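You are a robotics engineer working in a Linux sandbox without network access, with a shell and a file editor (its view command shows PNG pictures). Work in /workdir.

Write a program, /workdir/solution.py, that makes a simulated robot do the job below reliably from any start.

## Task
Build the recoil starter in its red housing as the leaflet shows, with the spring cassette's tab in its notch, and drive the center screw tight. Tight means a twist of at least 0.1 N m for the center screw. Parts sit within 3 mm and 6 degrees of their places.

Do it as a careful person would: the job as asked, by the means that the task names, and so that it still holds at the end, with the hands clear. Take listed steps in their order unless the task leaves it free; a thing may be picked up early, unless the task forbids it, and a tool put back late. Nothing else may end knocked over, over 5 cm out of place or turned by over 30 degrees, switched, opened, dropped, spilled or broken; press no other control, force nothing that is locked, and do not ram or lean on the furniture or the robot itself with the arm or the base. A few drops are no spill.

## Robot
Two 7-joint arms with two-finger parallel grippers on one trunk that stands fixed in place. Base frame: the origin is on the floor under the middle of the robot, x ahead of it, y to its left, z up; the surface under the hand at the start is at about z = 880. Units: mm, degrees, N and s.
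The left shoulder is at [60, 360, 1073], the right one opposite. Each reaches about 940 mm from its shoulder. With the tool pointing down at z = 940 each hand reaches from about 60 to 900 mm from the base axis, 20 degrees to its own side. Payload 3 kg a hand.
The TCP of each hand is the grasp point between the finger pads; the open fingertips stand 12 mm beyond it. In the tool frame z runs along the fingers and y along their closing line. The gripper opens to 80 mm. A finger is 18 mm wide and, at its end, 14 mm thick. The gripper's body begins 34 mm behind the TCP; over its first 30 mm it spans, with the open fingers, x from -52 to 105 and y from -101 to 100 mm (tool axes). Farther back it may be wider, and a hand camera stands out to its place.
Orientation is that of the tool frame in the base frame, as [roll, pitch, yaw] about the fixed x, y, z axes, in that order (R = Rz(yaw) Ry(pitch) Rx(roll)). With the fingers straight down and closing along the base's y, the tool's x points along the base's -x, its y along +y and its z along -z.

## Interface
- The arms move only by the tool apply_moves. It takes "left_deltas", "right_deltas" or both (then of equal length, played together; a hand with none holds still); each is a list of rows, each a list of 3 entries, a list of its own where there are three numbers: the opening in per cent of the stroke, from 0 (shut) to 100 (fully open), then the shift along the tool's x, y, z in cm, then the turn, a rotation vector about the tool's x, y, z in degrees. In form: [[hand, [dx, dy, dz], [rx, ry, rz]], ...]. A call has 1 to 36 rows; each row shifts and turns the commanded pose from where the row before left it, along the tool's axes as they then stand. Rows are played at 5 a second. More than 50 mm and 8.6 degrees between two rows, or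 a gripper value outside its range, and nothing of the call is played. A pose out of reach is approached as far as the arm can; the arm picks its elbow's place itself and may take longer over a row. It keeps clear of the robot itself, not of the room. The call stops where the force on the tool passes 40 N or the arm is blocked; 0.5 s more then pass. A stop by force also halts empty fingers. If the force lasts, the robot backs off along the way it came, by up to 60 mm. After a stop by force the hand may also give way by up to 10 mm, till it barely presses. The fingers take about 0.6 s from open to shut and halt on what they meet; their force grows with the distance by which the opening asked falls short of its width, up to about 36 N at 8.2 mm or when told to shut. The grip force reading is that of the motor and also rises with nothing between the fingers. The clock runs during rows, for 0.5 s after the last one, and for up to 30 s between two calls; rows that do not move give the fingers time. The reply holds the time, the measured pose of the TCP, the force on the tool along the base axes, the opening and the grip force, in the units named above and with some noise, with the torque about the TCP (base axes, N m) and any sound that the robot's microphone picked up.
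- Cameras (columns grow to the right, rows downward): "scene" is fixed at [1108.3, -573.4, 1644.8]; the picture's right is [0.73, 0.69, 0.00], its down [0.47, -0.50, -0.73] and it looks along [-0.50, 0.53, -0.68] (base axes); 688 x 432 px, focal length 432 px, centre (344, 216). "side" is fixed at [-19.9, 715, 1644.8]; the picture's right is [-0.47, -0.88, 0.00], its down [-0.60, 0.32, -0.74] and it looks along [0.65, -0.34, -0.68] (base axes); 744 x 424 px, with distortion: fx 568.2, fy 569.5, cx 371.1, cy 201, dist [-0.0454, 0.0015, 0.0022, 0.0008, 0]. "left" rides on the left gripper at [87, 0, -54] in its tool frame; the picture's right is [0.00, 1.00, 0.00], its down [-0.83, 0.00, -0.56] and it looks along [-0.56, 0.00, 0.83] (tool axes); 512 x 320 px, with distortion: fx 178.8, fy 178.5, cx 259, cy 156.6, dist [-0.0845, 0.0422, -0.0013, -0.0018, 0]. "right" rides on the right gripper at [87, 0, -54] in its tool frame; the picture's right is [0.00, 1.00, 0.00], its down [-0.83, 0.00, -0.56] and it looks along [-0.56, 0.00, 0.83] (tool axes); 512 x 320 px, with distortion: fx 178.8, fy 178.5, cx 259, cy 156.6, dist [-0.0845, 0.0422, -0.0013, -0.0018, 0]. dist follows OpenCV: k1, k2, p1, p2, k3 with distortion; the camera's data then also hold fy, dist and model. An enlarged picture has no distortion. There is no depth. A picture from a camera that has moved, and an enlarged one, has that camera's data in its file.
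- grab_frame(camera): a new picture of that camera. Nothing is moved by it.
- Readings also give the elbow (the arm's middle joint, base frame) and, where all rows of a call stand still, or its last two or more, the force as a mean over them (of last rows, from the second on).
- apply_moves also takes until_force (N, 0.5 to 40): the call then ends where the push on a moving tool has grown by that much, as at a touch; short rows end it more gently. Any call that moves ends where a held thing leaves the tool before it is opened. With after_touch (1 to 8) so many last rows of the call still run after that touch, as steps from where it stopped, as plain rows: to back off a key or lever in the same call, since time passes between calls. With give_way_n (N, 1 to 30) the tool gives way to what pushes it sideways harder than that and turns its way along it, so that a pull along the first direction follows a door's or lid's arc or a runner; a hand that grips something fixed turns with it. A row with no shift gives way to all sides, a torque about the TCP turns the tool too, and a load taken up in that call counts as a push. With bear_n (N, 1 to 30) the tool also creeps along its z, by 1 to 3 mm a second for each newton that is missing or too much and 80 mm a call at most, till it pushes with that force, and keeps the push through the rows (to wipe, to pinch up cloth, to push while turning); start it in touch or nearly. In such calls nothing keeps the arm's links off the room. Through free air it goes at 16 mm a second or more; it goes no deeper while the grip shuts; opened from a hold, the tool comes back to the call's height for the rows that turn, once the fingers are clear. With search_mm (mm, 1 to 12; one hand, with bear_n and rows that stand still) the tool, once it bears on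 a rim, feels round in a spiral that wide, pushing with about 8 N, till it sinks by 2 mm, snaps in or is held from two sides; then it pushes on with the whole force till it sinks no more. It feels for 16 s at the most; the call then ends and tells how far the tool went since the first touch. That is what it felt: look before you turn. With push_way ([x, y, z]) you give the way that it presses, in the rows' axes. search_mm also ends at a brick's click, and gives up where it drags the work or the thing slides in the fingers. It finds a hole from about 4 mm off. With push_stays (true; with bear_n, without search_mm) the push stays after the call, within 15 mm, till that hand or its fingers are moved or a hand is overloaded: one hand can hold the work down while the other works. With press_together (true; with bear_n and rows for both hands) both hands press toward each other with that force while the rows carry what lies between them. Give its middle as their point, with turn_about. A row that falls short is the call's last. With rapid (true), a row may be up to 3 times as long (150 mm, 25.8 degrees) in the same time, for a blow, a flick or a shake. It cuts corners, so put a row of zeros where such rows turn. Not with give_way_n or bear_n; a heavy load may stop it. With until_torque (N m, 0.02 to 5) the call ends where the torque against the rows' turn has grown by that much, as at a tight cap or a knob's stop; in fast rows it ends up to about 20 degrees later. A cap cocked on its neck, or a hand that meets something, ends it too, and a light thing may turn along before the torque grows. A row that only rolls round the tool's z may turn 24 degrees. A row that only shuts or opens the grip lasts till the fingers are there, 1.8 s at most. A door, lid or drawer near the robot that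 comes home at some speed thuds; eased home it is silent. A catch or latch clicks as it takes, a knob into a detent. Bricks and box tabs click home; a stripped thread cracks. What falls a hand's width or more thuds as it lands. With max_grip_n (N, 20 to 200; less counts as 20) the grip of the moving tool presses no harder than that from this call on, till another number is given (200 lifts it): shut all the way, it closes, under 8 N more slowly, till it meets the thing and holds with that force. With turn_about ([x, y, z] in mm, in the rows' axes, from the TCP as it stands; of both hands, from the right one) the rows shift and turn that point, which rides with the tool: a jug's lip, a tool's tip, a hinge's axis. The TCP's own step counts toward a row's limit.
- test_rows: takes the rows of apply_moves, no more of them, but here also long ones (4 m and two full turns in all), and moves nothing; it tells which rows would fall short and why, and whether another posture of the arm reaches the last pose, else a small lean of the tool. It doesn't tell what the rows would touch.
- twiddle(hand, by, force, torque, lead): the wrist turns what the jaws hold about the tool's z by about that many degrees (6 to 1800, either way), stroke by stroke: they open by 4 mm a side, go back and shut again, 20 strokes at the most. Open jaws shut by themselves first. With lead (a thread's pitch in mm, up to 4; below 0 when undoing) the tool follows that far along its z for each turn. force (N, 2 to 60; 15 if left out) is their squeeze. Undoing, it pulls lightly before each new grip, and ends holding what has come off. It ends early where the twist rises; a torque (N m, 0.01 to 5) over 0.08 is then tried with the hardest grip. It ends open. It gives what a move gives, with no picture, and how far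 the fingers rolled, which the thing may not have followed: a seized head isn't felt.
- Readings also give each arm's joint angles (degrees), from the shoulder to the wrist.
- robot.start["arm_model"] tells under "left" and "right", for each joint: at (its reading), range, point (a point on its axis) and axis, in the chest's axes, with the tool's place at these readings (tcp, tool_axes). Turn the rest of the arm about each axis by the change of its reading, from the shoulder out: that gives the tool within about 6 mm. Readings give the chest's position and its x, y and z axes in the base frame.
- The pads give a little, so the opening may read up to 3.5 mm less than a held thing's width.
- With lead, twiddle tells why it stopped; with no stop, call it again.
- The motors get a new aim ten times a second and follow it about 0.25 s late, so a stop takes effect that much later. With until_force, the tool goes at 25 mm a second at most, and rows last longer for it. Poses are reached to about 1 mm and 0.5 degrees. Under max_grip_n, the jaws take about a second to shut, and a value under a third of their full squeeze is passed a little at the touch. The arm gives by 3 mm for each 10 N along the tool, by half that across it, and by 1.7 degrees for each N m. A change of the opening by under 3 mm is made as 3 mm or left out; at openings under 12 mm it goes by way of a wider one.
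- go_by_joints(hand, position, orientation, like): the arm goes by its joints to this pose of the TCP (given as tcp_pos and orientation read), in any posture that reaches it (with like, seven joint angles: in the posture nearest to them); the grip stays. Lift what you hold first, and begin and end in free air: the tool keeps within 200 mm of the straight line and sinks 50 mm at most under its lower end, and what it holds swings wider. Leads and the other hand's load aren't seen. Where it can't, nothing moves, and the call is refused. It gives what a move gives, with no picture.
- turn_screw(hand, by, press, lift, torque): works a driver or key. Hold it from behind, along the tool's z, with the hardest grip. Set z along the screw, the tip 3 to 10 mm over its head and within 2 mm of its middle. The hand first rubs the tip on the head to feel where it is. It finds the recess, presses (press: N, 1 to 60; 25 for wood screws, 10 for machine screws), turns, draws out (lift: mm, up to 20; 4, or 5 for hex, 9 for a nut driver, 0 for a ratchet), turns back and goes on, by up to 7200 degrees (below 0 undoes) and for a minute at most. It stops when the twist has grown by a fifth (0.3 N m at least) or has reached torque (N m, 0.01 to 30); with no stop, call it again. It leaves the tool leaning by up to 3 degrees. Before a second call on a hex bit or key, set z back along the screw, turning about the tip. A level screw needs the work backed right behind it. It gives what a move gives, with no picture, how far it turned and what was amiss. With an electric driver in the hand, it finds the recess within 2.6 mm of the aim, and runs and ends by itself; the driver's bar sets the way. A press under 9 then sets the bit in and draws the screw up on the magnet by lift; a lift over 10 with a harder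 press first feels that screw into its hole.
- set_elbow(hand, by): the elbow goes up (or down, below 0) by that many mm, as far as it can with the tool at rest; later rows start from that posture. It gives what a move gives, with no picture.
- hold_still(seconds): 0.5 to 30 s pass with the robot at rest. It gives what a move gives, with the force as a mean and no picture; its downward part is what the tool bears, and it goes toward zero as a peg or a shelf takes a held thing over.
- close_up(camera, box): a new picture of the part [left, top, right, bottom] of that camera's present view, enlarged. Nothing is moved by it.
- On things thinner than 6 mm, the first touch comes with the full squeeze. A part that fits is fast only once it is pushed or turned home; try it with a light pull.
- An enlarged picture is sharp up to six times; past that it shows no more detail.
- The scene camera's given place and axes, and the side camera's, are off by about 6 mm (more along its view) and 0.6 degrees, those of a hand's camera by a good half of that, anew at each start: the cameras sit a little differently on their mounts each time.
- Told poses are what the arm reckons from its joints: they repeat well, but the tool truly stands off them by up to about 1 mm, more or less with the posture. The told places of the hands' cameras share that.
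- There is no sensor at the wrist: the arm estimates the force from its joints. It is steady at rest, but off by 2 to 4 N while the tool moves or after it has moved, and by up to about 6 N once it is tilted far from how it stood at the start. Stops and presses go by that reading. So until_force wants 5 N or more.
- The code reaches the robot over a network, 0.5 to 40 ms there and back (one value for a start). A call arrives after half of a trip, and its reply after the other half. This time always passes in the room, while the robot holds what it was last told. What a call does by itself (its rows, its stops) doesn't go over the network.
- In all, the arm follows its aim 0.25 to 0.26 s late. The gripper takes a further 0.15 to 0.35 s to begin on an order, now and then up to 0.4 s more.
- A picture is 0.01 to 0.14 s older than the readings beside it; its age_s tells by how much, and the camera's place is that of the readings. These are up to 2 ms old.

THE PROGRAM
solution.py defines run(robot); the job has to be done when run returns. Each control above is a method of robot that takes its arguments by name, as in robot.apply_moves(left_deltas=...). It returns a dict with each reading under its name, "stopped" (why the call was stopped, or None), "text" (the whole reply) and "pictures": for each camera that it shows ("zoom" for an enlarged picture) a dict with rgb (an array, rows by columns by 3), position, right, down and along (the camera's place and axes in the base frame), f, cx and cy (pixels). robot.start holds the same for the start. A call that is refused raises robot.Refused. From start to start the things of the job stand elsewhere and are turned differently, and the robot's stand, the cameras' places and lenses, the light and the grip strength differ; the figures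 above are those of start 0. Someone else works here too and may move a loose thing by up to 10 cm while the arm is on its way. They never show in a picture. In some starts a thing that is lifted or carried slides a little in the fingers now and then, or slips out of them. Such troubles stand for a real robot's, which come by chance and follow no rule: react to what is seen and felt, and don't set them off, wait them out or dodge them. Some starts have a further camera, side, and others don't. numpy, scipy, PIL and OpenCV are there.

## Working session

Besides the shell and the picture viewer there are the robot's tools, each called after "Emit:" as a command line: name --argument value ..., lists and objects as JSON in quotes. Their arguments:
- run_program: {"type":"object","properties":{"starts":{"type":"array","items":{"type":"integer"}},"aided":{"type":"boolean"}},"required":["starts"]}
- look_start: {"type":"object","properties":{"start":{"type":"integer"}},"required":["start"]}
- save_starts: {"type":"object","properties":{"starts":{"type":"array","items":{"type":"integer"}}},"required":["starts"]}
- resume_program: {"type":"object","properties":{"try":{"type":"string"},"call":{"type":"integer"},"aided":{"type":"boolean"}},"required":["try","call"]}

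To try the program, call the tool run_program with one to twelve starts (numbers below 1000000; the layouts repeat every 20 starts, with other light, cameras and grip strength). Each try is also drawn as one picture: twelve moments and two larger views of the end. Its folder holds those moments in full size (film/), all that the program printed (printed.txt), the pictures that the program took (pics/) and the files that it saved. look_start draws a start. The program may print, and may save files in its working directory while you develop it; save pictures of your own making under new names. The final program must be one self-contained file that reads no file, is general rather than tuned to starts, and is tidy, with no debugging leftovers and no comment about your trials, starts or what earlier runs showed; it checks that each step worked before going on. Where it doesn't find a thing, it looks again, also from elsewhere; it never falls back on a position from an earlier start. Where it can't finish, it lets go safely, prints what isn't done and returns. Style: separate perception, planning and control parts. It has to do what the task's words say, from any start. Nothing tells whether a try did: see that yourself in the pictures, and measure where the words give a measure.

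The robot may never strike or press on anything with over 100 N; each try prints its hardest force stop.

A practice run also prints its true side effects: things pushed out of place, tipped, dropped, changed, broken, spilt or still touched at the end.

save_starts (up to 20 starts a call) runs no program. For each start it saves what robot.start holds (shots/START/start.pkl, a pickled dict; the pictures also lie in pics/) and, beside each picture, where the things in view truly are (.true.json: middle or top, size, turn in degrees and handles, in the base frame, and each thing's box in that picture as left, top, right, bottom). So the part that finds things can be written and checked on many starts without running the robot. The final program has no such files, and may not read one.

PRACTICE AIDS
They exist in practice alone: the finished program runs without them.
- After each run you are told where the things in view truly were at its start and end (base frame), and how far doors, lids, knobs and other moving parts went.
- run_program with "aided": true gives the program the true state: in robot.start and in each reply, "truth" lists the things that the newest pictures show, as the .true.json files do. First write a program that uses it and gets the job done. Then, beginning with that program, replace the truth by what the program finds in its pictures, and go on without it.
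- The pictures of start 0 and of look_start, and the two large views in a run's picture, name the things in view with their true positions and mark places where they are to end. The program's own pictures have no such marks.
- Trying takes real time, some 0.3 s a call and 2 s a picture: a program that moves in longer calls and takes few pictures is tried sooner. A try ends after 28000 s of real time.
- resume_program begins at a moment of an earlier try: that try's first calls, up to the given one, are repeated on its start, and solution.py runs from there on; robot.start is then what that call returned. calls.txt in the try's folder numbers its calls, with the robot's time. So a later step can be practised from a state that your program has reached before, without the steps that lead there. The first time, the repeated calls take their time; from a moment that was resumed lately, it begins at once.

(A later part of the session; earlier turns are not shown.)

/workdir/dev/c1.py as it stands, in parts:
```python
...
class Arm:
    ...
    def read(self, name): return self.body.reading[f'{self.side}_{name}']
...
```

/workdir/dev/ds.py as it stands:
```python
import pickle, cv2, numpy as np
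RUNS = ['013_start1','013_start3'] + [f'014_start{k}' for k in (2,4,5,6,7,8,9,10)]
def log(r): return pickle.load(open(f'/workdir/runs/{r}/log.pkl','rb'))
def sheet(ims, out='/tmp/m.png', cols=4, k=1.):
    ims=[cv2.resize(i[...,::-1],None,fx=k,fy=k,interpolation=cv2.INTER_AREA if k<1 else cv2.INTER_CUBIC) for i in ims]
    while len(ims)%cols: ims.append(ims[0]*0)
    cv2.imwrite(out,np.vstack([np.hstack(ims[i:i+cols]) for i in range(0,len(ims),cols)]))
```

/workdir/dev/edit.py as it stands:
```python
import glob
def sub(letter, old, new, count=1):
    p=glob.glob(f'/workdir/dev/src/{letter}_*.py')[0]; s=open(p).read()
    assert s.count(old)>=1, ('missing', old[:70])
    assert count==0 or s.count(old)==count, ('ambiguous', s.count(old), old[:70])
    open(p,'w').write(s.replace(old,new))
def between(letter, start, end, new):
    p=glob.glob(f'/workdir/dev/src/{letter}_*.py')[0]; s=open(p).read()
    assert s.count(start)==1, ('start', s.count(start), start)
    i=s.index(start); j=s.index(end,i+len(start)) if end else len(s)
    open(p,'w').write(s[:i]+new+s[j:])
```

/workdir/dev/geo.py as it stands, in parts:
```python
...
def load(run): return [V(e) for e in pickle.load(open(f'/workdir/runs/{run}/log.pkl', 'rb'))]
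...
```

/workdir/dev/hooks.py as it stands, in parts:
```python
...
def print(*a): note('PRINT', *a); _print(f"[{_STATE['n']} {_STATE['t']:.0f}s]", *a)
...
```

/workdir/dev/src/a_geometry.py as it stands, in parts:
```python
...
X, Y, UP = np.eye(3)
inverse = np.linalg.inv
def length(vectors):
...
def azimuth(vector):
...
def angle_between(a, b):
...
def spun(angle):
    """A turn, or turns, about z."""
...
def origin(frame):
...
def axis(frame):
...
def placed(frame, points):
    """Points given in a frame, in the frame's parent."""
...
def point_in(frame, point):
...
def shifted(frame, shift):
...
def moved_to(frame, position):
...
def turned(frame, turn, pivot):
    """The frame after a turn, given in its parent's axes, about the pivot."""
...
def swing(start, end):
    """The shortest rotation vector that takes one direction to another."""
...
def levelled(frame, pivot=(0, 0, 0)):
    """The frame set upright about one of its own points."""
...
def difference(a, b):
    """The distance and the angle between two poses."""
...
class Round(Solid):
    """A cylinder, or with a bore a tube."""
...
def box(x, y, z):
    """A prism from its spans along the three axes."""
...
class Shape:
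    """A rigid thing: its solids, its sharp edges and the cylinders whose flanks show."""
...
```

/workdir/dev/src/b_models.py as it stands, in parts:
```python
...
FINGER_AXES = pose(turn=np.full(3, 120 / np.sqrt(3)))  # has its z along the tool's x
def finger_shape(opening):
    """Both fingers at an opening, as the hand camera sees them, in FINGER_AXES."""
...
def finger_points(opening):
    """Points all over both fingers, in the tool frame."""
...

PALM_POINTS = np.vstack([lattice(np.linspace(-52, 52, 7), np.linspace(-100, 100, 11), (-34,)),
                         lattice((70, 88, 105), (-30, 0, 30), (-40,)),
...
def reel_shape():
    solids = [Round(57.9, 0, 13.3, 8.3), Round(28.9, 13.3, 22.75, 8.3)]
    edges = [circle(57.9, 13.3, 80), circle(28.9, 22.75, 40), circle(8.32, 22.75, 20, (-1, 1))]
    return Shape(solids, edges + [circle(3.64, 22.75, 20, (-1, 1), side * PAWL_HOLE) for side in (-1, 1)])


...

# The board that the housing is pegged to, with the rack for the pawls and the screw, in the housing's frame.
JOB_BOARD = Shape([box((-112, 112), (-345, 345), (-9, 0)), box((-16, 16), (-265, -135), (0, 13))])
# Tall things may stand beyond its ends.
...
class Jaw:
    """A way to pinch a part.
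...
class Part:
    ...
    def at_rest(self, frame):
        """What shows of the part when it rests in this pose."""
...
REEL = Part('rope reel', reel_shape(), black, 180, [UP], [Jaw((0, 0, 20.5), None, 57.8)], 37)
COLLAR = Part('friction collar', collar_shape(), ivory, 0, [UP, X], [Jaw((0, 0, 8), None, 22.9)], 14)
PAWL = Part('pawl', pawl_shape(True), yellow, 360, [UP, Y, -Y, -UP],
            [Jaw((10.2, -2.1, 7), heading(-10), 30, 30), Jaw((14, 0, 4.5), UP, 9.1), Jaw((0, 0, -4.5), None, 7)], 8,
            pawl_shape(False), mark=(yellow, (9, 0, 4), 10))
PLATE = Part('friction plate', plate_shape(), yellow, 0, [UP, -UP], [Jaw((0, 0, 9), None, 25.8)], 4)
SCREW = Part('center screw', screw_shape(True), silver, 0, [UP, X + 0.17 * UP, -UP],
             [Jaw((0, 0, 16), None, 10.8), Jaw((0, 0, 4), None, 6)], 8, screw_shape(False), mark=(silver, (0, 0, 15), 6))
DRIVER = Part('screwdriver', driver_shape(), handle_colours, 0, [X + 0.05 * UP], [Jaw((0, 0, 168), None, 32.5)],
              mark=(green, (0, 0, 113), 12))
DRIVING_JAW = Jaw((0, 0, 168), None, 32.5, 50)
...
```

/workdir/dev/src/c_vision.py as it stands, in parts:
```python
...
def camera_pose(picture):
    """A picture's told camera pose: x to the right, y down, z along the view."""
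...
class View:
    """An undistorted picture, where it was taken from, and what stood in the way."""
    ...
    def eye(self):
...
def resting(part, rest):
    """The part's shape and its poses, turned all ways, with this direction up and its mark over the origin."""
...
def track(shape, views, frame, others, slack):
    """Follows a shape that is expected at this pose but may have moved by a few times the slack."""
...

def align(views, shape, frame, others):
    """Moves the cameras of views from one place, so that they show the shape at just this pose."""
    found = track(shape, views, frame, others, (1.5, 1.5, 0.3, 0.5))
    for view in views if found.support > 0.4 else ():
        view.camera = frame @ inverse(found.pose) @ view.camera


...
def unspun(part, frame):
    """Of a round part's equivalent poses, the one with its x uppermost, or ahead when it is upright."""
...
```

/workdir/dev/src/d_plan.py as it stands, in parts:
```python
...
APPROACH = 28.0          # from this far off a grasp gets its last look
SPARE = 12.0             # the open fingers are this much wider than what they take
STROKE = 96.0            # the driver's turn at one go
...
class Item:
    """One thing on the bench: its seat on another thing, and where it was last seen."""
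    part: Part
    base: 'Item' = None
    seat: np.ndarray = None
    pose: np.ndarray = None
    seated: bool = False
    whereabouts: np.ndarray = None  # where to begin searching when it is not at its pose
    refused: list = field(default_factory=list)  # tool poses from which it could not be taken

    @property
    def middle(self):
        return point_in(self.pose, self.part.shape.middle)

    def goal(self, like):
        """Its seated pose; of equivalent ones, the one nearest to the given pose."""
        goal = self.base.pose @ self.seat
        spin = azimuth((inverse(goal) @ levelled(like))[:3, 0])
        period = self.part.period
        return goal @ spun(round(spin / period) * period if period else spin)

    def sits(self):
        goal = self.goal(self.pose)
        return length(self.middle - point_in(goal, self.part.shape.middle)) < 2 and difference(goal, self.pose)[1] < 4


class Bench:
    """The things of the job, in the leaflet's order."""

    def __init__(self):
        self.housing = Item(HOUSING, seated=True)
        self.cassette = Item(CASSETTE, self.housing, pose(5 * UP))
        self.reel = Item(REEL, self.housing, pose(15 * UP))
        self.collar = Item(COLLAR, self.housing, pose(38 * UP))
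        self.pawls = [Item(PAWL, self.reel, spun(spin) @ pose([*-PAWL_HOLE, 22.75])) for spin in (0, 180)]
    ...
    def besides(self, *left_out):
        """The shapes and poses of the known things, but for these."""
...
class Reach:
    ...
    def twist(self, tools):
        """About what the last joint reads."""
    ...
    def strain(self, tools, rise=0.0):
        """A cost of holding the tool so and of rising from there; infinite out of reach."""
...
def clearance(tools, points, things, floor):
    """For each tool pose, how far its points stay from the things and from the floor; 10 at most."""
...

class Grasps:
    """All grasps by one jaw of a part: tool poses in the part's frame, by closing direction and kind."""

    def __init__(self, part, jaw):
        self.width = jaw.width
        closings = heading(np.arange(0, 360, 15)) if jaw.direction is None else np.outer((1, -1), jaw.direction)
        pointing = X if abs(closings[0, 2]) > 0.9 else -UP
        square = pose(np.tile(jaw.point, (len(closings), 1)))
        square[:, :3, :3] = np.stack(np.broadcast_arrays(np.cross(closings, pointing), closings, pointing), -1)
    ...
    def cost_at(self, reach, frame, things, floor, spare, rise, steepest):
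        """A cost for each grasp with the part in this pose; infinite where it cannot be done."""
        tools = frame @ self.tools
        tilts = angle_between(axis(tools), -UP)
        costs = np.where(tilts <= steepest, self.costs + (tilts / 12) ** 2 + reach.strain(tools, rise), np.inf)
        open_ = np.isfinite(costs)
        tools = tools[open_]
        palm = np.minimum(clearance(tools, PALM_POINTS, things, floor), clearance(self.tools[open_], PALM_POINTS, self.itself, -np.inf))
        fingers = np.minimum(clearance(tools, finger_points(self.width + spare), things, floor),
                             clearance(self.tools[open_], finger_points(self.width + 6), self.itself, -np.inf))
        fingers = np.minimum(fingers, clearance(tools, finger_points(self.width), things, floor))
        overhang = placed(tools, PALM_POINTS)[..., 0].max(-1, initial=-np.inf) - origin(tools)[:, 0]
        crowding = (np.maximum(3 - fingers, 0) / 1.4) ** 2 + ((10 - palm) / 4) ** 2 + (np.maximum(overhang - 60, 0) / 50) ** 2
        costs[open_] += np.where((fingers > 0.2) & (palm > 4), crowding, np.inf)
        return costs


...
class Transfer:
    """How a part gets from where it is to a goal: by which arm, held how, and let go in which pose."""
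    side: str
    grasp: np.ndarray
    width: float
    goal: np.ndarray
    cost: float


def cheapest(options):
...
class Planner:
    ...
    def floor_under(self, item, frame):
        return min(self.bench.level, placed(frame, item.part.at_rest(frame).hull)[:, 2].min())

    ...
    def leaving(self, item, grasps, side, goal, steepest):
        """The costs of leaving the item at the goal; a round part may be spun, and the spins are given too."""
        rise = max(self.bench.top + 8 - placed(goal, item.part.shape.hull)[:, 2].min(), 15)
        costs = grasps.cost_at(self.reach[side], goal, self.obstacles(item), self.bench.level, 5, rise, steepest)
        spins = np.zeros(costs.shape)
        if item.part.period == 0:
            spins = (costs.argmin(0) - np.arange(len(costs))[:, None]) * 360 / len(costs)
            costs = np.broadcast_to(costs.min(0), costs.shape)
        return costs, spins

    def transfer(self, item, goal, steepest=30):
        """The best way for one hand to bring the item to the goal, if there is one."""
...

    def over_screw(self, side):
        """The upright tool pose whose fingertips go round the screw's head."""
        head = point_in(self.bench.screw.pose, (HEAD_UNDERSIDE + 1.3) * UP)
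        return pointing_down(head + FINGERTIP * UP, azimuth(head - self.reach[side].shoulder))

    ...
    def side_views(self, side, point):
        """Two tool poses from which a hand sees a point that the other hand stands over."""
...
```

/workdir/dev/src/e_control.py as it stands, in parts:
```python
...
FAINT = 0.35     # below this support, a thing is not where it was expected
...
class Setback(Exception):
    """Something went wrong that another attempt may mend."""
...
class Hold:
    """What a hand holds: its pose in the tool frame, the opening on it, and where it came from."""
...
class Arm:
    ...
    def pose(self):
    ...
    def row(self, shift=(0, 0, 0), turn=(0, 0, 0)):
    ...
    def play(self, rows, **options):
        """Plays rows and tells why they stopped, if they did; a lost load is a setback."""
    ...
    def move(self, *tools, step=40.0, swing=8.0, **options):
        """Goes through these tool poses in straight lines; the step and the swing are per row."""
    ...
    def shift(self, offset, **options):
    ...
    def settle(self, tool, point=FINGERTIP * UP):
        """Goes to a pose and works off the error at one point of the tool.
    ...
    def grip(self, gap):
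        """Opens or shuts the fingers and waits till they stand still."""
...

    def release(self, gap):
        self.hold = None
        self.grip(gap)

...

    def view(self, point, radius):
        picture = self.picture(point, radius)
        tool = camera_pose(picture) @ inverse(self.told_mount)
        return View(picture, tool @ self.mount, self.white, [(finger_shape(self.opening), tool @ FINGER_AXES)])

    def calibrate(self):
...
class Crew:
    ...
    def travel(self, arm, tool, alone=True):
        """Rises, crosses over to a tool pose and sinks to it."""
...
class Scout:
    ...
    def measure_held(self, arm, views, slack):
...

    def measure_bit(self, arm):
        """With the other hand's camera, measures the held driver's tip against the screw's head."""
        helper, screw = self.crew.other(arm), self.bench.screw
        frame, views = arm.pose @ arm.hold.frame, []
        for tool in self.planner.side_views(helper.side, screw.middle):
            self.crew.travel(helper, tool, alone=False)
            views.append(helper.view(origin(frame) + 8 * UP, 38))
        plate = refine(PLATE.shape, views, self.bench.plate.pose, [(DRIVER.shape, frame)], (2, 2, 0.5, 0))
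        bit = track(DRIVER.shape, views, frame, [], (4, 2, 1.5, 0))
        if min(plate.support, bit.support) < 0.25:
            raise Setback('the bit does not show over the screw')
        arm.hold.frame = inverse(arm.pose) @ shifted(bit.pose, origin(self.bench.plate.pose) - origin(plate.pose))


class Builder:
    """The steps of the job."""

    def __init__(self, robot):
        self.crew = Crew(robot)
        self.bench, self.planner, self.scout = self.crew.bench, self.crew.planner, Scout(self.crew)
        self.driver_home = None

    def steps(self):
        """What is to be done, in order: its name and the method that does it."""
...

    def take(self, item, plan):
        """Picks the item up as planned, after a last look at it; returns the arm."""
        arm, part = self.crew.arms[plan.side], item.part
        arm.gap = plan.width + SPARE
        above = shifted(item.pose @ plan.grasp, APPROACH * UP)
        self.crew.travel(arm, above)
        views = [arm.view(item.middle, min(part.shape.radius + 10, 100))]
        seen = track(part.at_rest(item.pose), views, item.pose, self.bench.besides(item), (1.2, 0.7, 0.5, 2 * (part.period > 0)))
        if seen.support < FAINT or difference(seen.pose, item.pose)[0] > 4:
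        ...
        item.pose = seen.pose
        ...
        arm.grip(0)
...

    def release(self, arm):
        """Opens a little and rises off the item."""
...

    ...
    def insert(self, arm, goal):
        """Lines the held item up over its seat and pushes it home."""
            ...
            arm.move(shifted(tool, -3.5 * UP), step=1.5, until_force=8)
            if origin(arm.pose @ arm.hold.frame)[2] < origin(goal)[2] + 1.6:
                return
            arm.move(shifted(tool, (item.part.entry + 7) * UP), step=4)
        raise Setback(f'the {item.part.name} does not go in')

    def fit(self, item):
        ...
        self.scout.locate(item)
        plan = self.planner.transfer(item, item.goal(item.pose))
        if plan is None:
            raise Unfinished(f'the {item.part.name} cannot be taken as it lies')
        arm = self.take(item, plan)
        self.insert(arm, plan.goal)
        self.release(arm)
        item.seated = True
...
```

View /tmp/m.png

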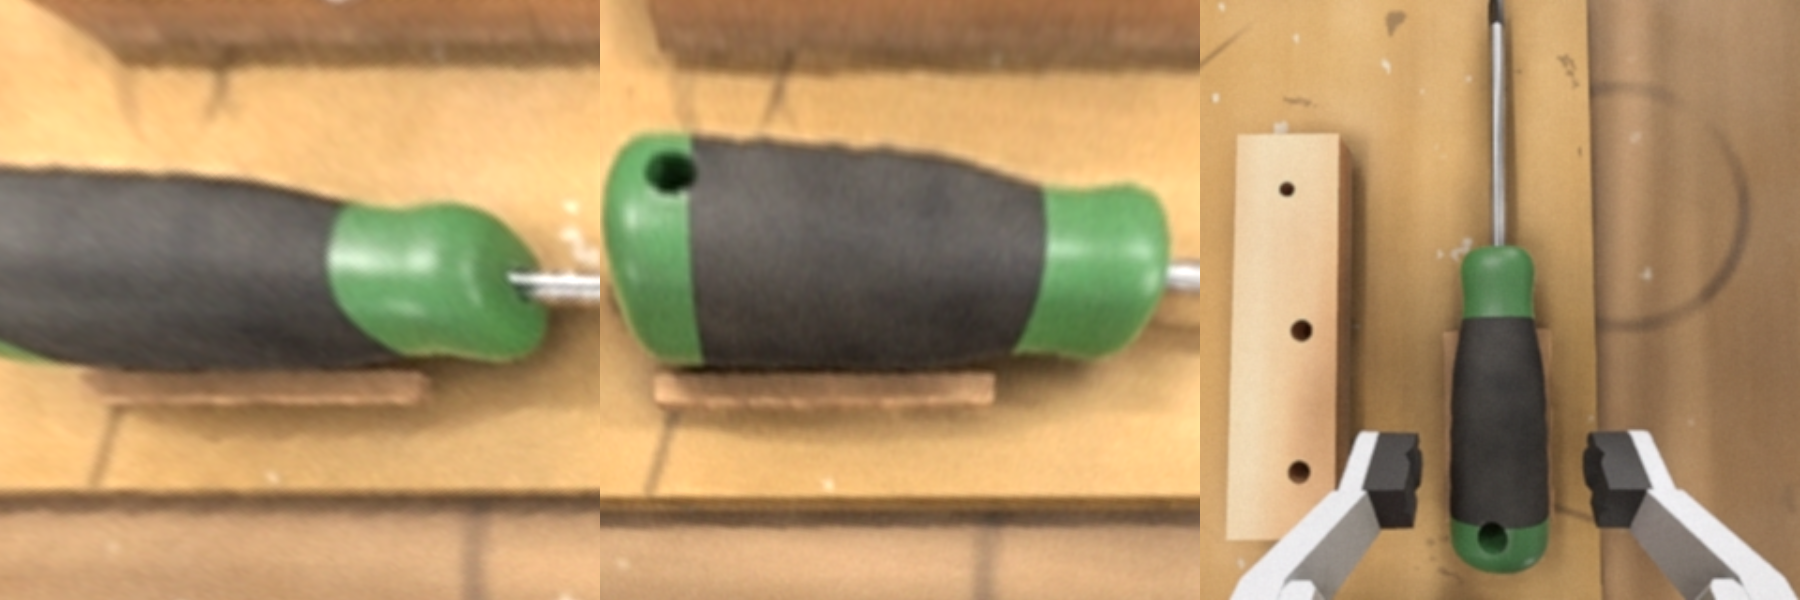

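```bash
cd /workdir; cp -r dev/src dev/src_v1; cat > /tmp/e.py <<'EOF'
import sys; sys.path.insert(0,'/workdir/dev')
from edit import *
# models
sub('b','''    solids = [Round(57.9, 0, 13.3, 8.3), Round(28.9, 13.3, 22.75, 8.3)]
''','''    ribs = [box(side * np.array(x), side * np.array(y), (22.75, 26.8))
            for side in (-1, 1) for x, y in (((-1, 9.2), (-26.8, -24.6)), ((7, 12), (-13.3, -11.1)))]
    solids = [Round(57.9, 0, 13.3, 8.3), Round(28.9, 13.3, 22.75, 8.3), *ribs]
''')
sub('b','''# The board that the housing is pegged to, with the rack for the pawls and the screw, in the housing's frame.
JOB_BOARD = Shape([box((-112, 112), (-345, 345), (-9, 0)), box((-16, 16), (-265, -135), (0, 13))])''',
'''# The board that the housing is pegged to, with its rack and the screwdriver's rails, in the housing's frame.
JOB_BOARD = Shape([box((-112, 112), (-345, 345), (-9, 0)), box((-16, 16), (-265, -135), (0, 13)),
                   box((-94, -91), (-207, -138), (0, 4.5)), box((-57, -54), (-207, -138), (0, 4.5))])''')
sub('b','''PALM_POINTS = np.vstack(''','''PALM = Shape([box((-52, 52), (-100, 100), (-95, -34)), box((52, 105), (-30, 30), (-80, -38)), Round(60, -220, -95)])
PALM_POINTS = np.vstack(''')
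sub('b','[UP, X], [Jaw((0, 0, 8), None, 22.9)], 14)','[UP, X],\n              [Jaw((0, 0, 8), None, 22.9), Jaw((10, 0, 4.8), UP, 9.6)], 14)')
sub('b','[UP, -UP], [Jaw((0, 0, 9), None, 25.8)], 4)','[UP, -UP],\n             [Jaw((0, 0, 9), None, 25.8), Jaw((0, 0, 1), None, 53.8)], 4)')
# planning
between('d','    def goal(self, like):','class Bench','''    def goal(self, like, exact=False):
        """Its seated pose; of equivalent ones, the one nearest to the given pose.

        The exact one is where it would be if its base sat just right, too.
        """
        base = self.base
        goal = (base.goal(base.pose) if exact and base.base else base.pose) @ self.seat
        spin = azimuth((inverse(goal) @ levelled(like))[:3, 0])
        period = self.part.period
        return goal @ spun(round(spin / period) * period if period else spin)

    def sits(self):
        if self.base is None:
            return True
        goal = self.goal(self.pose)
        away = length(self.middle - point_in(goal, self.part.shape.middle))
        return away < 2 and difference(goal, self.pose)[1] < 4 and self.base.sits()


''')
sub('d','''class Grasps:''','''def lowest(shape, frame):
    return placed(frame, shape.hull)[:, 2].min()


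def crowding(first, second, widths):
    """For pairs of grasps on one part, a cost of the hands being so near each other; infinite if they touch."""
    costs = 0
    for relative, (own, other) in ((inverse(first) @ second, widths), (inverse(second) @ first, widths[::-1])):
        hand = [(PALM, np.eye(4)), (finger_shape(own), FINGER_AXES)]
        fingers = clearance(relative, np.vstack([finger_points(other), finger_points(other + SPARE)]), hand, -np.inf)
        palm = clearance(relative, PALM_POINTS, hand, -np.inf)
        costs += np.where((fingers > 1) & (palm > 6), (np.maximum(4 - fingers, 0) / 1.4) ** 2, np.inf)
    return costs


class Grasps:''')
sub('d','crowding = (np.maximum(3 - fingers','cramped = (np.maximum(3 - fingers')
sub('d','(palm > 4), crowding, np.inf)','(palm > 4), cramped, np.inf)')
sub('d','min(self.bench.level, placed(frame, item.part.at_rest(frame).hull)[:, 2].min())','min(self.bench.level, lowest(item.part.at_rest(frame), frame))')
sub('d','self.bench.top + 8 - placed(goal, item.part.shape.hull)[:, 2].min()','self.bench.top + 8 - lowest(item.part.shape, goal)')
sub('d','''    def over_screw(self, side):''','''    def meeting(self, grasps):
        """The best pose for a part that both hands hold by these grasps, before the board, and its cost."""
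        across = swing(axis(grasps['right']) - axis(grasps['left']), Y)
        frames = pose(origin(self.bench.housing.pose) * [1, 0, 0] - 225 * X, np.outer(np.arange(0, 360, 10), Y)) @ pose(turn=across)
        depths = np.min([placed(frames @ grasp, PALM_POINTS)[..., 2].min(1) for grasp in grasps.values()], 0)
        frames = shifted(frames, np.outer(self.bench.level + 30 - np.minimum(depths, -30), UP))
        costs = -depths / 50
        for side, grasp in grasps.items():
            reach, tools = self.reach[side], frames @ grasp
            costs += reach.strain(tools) + (angle_between(axis(tools), -UP) / 40) ** 2
            costs += ((reach.twist(tools) - np.mean(reach.limits)) / 110) ** 6
        return frames[costs.argmin()], costs.min()

    def relay(self, item, goal):
        """The best two transfers by which one hand passes the item to the other, or None."""
        options, all_grasps = [], [Grasps(item.part, jaw) for jaw in item.part.jaws]
        for giver, taker in itertools.permutations(self.reach):
            takings = [(grasps, self.taking(item, grasps, giver)) for grasps in all_grasps]
            leavings = [(grasps, *self.leaving(item, grasps, taker, goal, 30)) for grasps in all_grasps]
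            for (first, taking), (second, leaving, spins) in itertools.product(takings, leavings):
                can, may = np.isfinite(taking), np.isfinite(leaving)
                gives, takes, spins = first.tools[can], second.tools[may], spins[may]
                costs = np.where(axis(gives) @ axis(takes).T < -0.25, taking[can][:, None] + leaving[may], np.inf)
                pairs = np.argsort(costs, axis=None)[:min(4000, np.isfinite(costs).sum())]
                i, k = np.divmod(pairs, max(len(takes), 1))
                costs = costs[i, k] + crowding(gives[i], takes[k], (first.width, second.width))
                for best in np.argsort(costs)[:min(40, np.isfinite(costs).sum())]:
                    give, take = gives[i[best]], takes[k[best]]
                    frame, cost = self.meeting({giver: give, taker: take})
                    options.append(Transfer(giver, give, first.width, frame, cost + costs[best],
                                            Transfer(taker, take, second.width, goal @ spun(spins[k[best]]), 0)))
        return cheapest(options)

    def delivery(self, item):
        """How the item gets to its seat: by one hand if that is easy, else from hand to hand."""
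        goal = item.goal(item.pose)
        direct = self.transfer(item, goal)
        return direct if direct and direct.cost < 35 else self.relay(item, goal) or direct

    def over_screw(self, side):''')
sub('d','"""The best two transfers by which one hand passes the item to the other, or None."""','"""The best way for one hand to take the item and pass it to the other, if there is one."""')
sub('d','''    goal: np.ndarray
    cost: float
''','''    goal: np.ndarray
    cost: float
    onward: 'Transfer' = None  # how the other hand goes on with it from that goal
''')
# control
between('e','    def measure_bit(self, arm):','class Builder','''    def measure_bit(self, arm):
        """With the other hand's camera, measures the held driver's tip against the screw's head."""
        helper, plate, screw = self.crew.other(arm), self.bench.plate, self.bench.screw
        frame, views = arm.pose @ arm.hold.frame, []
        for tool in self.planner.side_views(helper.side, screw.middle):
            self.crew.travel(helper, tool, alone=False)
            views.append(helper.view(origin(frame) + 8 * UP, 38))
            align(views[-1:], PLATE.shape, plate.pose, [(SCREW.standing, screw.pose)])
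            align(views[-1:], SCREW.standing, screw.pose, [], 0.3)
        bit = track(DRIVER.shape, views, frame, [], (4, 2, 1.5, 0))
        if bit.support < FAINT:
            raise Setback('the bit does not show over the screw')
        pads = point_in(frame, DRIVING_JAW.point)
        frame = turned(frame, swing(origin(frame) - pads, origin(bit.pose) - pads), pads)
        arm.hold.frame = inverse(arm.pose) @ moved_to(frame, origin(bit.pose))


''')
sub('c','''def align(views, shape, frame, others):''','''def align(views, shape, frame, others, slack=1.5):''')
sub('c','found = track(shape, views, frame, others, (1.5, 1.5, 0.3, 0.5))','found = track(shape, views, frame, others, (slack, slack, 0.3, 0.5))')
between('e','    def take(self, item, plan):','    def release(self, arm):','''    def close_on(self, arm, item, frame, plan, away, others):
        """From a short way off: a last look at the item, then the fingers go round it and shut.

        Returns the item's pose as seen.
        """
        part = item.part
        views = [arm.view(point_in(frame, part.shape.middle), min(part.shape.radius + 10, 100))]
        seen = track(part.at_rest(frame), views, frame, others, (1.2, 0.7, 0.5, 2 * (part.period > 0)))
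        if seen.support < FAINT or difference(seen.pose, frame)[0] > 4:
            raise Setback(f'the {part.name} is no longer where it was')
        tool = seen.pose @ plan.grasp
        arm.settle(shifted(tool, 14 * away))
        stopped = arm.move(tool, step=2, until_force=8)
        if not stopped or difference(arm.pose, tool)[0] < 3:
            if stopped:
                arm.shift(away)
            arm.grip(0)
            if -4 < arm.opening - plan.width < 2:
                return seen.pose
            arm.grip(plan.width + SPARE)
        arm.shift(15 * away, step=4)
        item.refused.append(tool)
        raise Setback(f'the fingers did not get a hold on the {part.name}')

    def take(self, item, plan):
        """Picks the item up as planned; returns the arm."""
        arm = self.crew.arms[plan.side]
        arm.gap = plan.width + SPARE
        self.crew.travel(arm, shifted(item.pose @ plan.grasp, APPROACH * UP))
        frame = self.close_on(arm, item, item.pose, plan, UP, self.bench.besides(item))
        arm.hold = Hold(item, inverse(arm.pose) @ frame, arm.opening, frame)
        item.pose, item.seated = None, False
        arm.shift(16 * UP, step=4)
        return arm

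    def pass_on(self, giver, plan):
        """Holds the item out for the other hand, which takes it over; returns that arm."""
        hold, taker, onward = giver.hold, self.crew.other(giver), plan.onward
        shape = hold.item.part.shape
        self.crew.travel(giver, plan.goal @ inverse(hold.frame))
        self.scout.measure_held(giver, [giver.view(point_in(plan.goal, shape.middle), shape.radius + 10)], (1.2, 1.2, 3, 3))
        frame = giver.pose @ hold.frame
        tool, taker.gap = frame @ onward.grasp, onward.width + SPARE
        self.crew.travel(taker, tool @ pose(-STAND_OFF * UP), alone=False)
        try:
            taker.move(tool @ pose(-APPROACH * UP), step=12)
            giver.pause()
            frame = self.close_on(taker, hold.item, frame, onward, -axis(tool), giver.fingers)
        except Setback:
            taker.move(tool @ pose(-STAND_OFF * UP), step=12)
            raise
        upright = moved_to(onward.goal, origin(hold.source))
        upright = shifted(upright, (lowest(shape, hold.source) - lowest(shape, upright)) * UP)
        taker.hold = Hold(hold.item, inverse(taker.pose) @ frame, taker.opening, upright)
        giver.release(hold.opening + SPARE)
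        giver.move(giver.aim @ pose(-20 * UP), step=4)
        giver.move(giver.aim @ pose(-STAND_OFF * UP), step=15)
        return taker

''')
sub('e','''    def release(self, gap):
        self.hold = None''','''    def pause(self):
        """Stands still for a moment, and so notices a lost load."""
        self.play([self.row()])

    def release(self, gap):
        self.hold = None''')
sub('e','''    def view(self, point, radius):
        picture = self.picture(point, radius)
        tool = camera_pose(picture) @ inverse(self.told_mount)
        return View(picture, tool @ self.mount, self.white, [(finger_shape(self.opening), tool @ FINGER_AXES)])
''','''    @property
    def fingers(self):
        """The fingers, as things that block a view."""
        return [(finger_shape(self.opening), self.pose @ FINGER_AXES)]

    def view(self, point, radius):
        picture = self.picture(point, radius)
        return View(picture, camera_pose(picture) @ inverse(self.told_mount) @ self.mount, self.white, self.fingers)
''')
sub('d','''SPARE = 12.0 ''','''STAND_OFF = 110.0        # from this far off a hand goes straight to the other one
SPARE = 12.0 ''')
sub('e','''            if origin(arm.pose @ arm.hold.frame)[2] < origin(goal)[2] + 1.6:
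                return
''','''            proud = origin(arm.pose @ arm.hold.frame)[2] - origin(goal)[2]
            if proud < min(0.55 * item.part.entry, 4.5):
                arm.move(shifted(item.goal(goal, exact=True) @ inverse(arm.hold.frame), max(proud, 0) * UP), step=1)
                return
''')
sub('e','''        plan = self.planner.transfer(item, item.goal(item.pose))
''','''        plan = self.planner.delivery(item)
''')
sub('e','''        self.insert(arm, plan.goal)
''','''        if plan.onward:
            arm, plan = self.pass_on(arm, plan), plan.onward
        self.insert(arm, plan.goal)
''')
EOF
python /tmp/e.py
cat > /tmp/t.py <<'EOF'
exec(open('/workdir/dev/lib.py').read())
import time
start=pickle.load(open('shots/0/start.pkl','rb'))
def bench(n):
    b=Bench(); b.housing.pose=pose((768,-20,889))
    homes=[pose((788,271,889),54*UP),pose((768,162,889),20*UP),pose((838,-210,889)),pose((761.5,-172,902)),pose((761.5,-220,902)),pose((840,-300,889)),pose((768,-270,893))]
    for k,(i,h) in enumerate(zip(b.steps,homes)):
        i.pose=h
        if k<n: i.pose=i.goal(h); i.seated=True
    b.driver.pose=pose((693,-348,896),(-67.3,-67,-71))
    return b
def lie(part,rest,xy,yaw,z=889):
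    _,F=resting(part,rest); T=spun(yaw)@F[0]; return unspun(part,shifted(T,[*xy,z]))
if __name__=='__main__':
  for n,rest,xy,yaw in [(2,UP,(838,-210),0),(3,Y,(755,-117),0),(3,-Y,(810,-150),100),(4,-UP,(730,-150),50),(6,X+.17*UP,(810,-200),30),(6,X+.17*UP,(730,-250),120),(6,-UP,(810,-200),0),(2,X,(830,-170),20),(5,-UP,(830,-250),0)]:
    b=bench(n); P=Planner(start,b); it=b.steps[n]; it.pose=lie(it.part,rest,xy,yaw)
    t=time.time(); p=P.delivery(it); print(it.part.name,rest,xy,'%.1fs'%(time.time()-t))
    if p is None: print('   NONE'); continue
    tilt=lambda T: angle_between(axis(T),-UP).round()
    print('   ',p.side,p.width,'cost %.1f'%p.cost,'tilt',tilt(it.pose@p.grasp),'twist',P.reach[p.side].twist(it.pose@p.grasp).round(),P.reach[p.side].twist(p.goal@p.grasp).round(),'tcp',origin(p.grasp),axis(p.goal@p.grasp),origin(p.goal))
    if p.onward:
        o=p.onward; print('   ',o.side,o.width,'tilt',tilt(o.goal@o.grasp),'twist',P.reach[o.side].twist(p.goal@o.grasp).round(),P.reach[o.side].twist(o.goal@o.grasp).round(),'tcp',origin(o.grasp),axis(p.goal@o.grasp),'angle',angle_between(axis(p.grasp),axis(o.grasp)).round(),'crowd',crowding(p.grasp[None],o.grasp[None],(p.width,o.width)))
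EOF
cp /tmp/t.py dev/plans.py; OMP_NUM_THREADS=1 python dev/plans.py
```

```text
friction collar [0. 0. 1.] (838, -210) 2.9s
    right 22.9 cost 2.6 tilt 0.0 twist 11.0 -64.0 tcp [ 0.   0.  14.5] [ 0.  0. -1.] [768. -20. 927.]
pawl [0. 1. 0.] (755, -117) 4.9s
   NONE
pawl [-0. -1. -0.] (810, -150) 6.9s
    right 9.1 cost 22.0 tilt 10.0 twist -86.0 11.0 tcp [12.35 -9.36  4.5 ] [ 0.03  0.84 -0.54] [543.     0.   979.35]
    left 30 tilt 25.0 twist -78.0 -76.0 tcp [10.31 -1.45 15.52] [ 0.03 -0.84 -0.54] angle 115.0 crowd [1.08]
pawl [-0. -0. -1.] (730, -150) 9.5s
    right 7 cost 18.7 tilt 0.0 twist 12.0 -11.0 tcp [  0.   0. -14.] [ 0.04  1.   -0.02] [ 543.      0.   1022.44]
    left 30 tilt 5.0 twist 26.0 -74.0 tcp [ 9.56 -5.73 14.71] [ 0.04 -1.   -0.02] angle 175.0 crowd [0.]
center screw [1.   0.   0.17] (810, -200) 10.3s
    right 6 cost 20.9 tilt 0.0 twist -198.0 -69.0 tcp [ 9.88 -0.    2.7 ] [-0.08  0.79 -0.6 ] [543.     0.   974.47]
    left 10.8 tilt 25.0 twist -68.0 16.0 tcp [-4.01  0.   24.61] [-0.08 -0.79 -0.6 ] angle 105.0 crowd [0.62]
center screw [1.   0.   0.17] (730, -250) 9.7s
   NONE
center screw [-0. -0. -1.] (810, -200) 11.5s
    right 6 cost 14.3 tilt 0.0 twist 12.0 2.0 tcp [ 0.  -0.  -2.5] [ 0.04  1.   -0.01] [ 543.    0. 1025.]
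    left 10.8 tilt 5.0 twist 2.0 13.0 tcp [-0.7   0.   23.97] [ 0.04 -1.   -0.01] angle 175.0 crowd [0.]
friction collar [1. 0. 0.] (830, -170) 7.4s
    right 9.6 cost 12.1 tilt 0.0 twist -96.0 15.0 tcp [14.   0.   4.8] [ 0.03  0.79 -0.61] [543.   0. 968.]
    left 22.9 tilt 15.0 twist -76.0 3.0 tcp [-2.07  0.   15.73] [ 0.03 -0.79 -0.61] angle 105.0 crowd [1.47]
friction plate [-0. -0. -1.] (830, -250) 12.2s
    right 53.8 cost 13.8 tilt 0.0 twist 8.0 -25.0 tcp [ 0.  -0.  -5.5] [ 0.03  1.   -0.03] [ 543.      0.   1030.21]
    left 53.8 tilt 5.0 twist 35.0 -17.0 tcp [-0.17 -0.3   4.98] [ 0.03 -1.   -0.03] angle 175.0 crowd [0.]
```

```bash
cd /workdir && ls && ls dev dev/src && wc -l dev/src/* && ls runs | tail -20
```

```text
dev
mont.py
pics
runs
shots
solution.py
start0
dev:
ba1.pkl
ba2.pkl
base.py
build.sh
c1.py
cal.pkl
cal0.pkl
carry.py
ds.py
e1.py
e10.py
e2.py
e3.py
e4.py
e5.py
e6.py
e7.py
e8.py
e9.py
edit.py
ev.sh
g1.py
g2.py
g3.py
g4.py
geo.py
hooks.py
lib.py
par.py
pecks.py
plans.py
src
src_v1
strokes.py

dev/src:
a_geometry.py
b_models.py
c_vision.py
d_plan.py
e_control.py
  251 dev/src/a_geometry.py
  231 dev/src/b_models.py
  341 dev/src/c_vision.py
  378 dev/src/d_plan.py
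  575 dev/src/e_control.py
 1776 total
013_start3
014_start10
014_start2
014_start4
014_start5
014_start6
014_start7
014_start8
014_start9
015_start0
015_start2
016_start0
017_start11
017_start12
018_start13
018_start14
018_start15
018_start16
018_start17
018_start18
```

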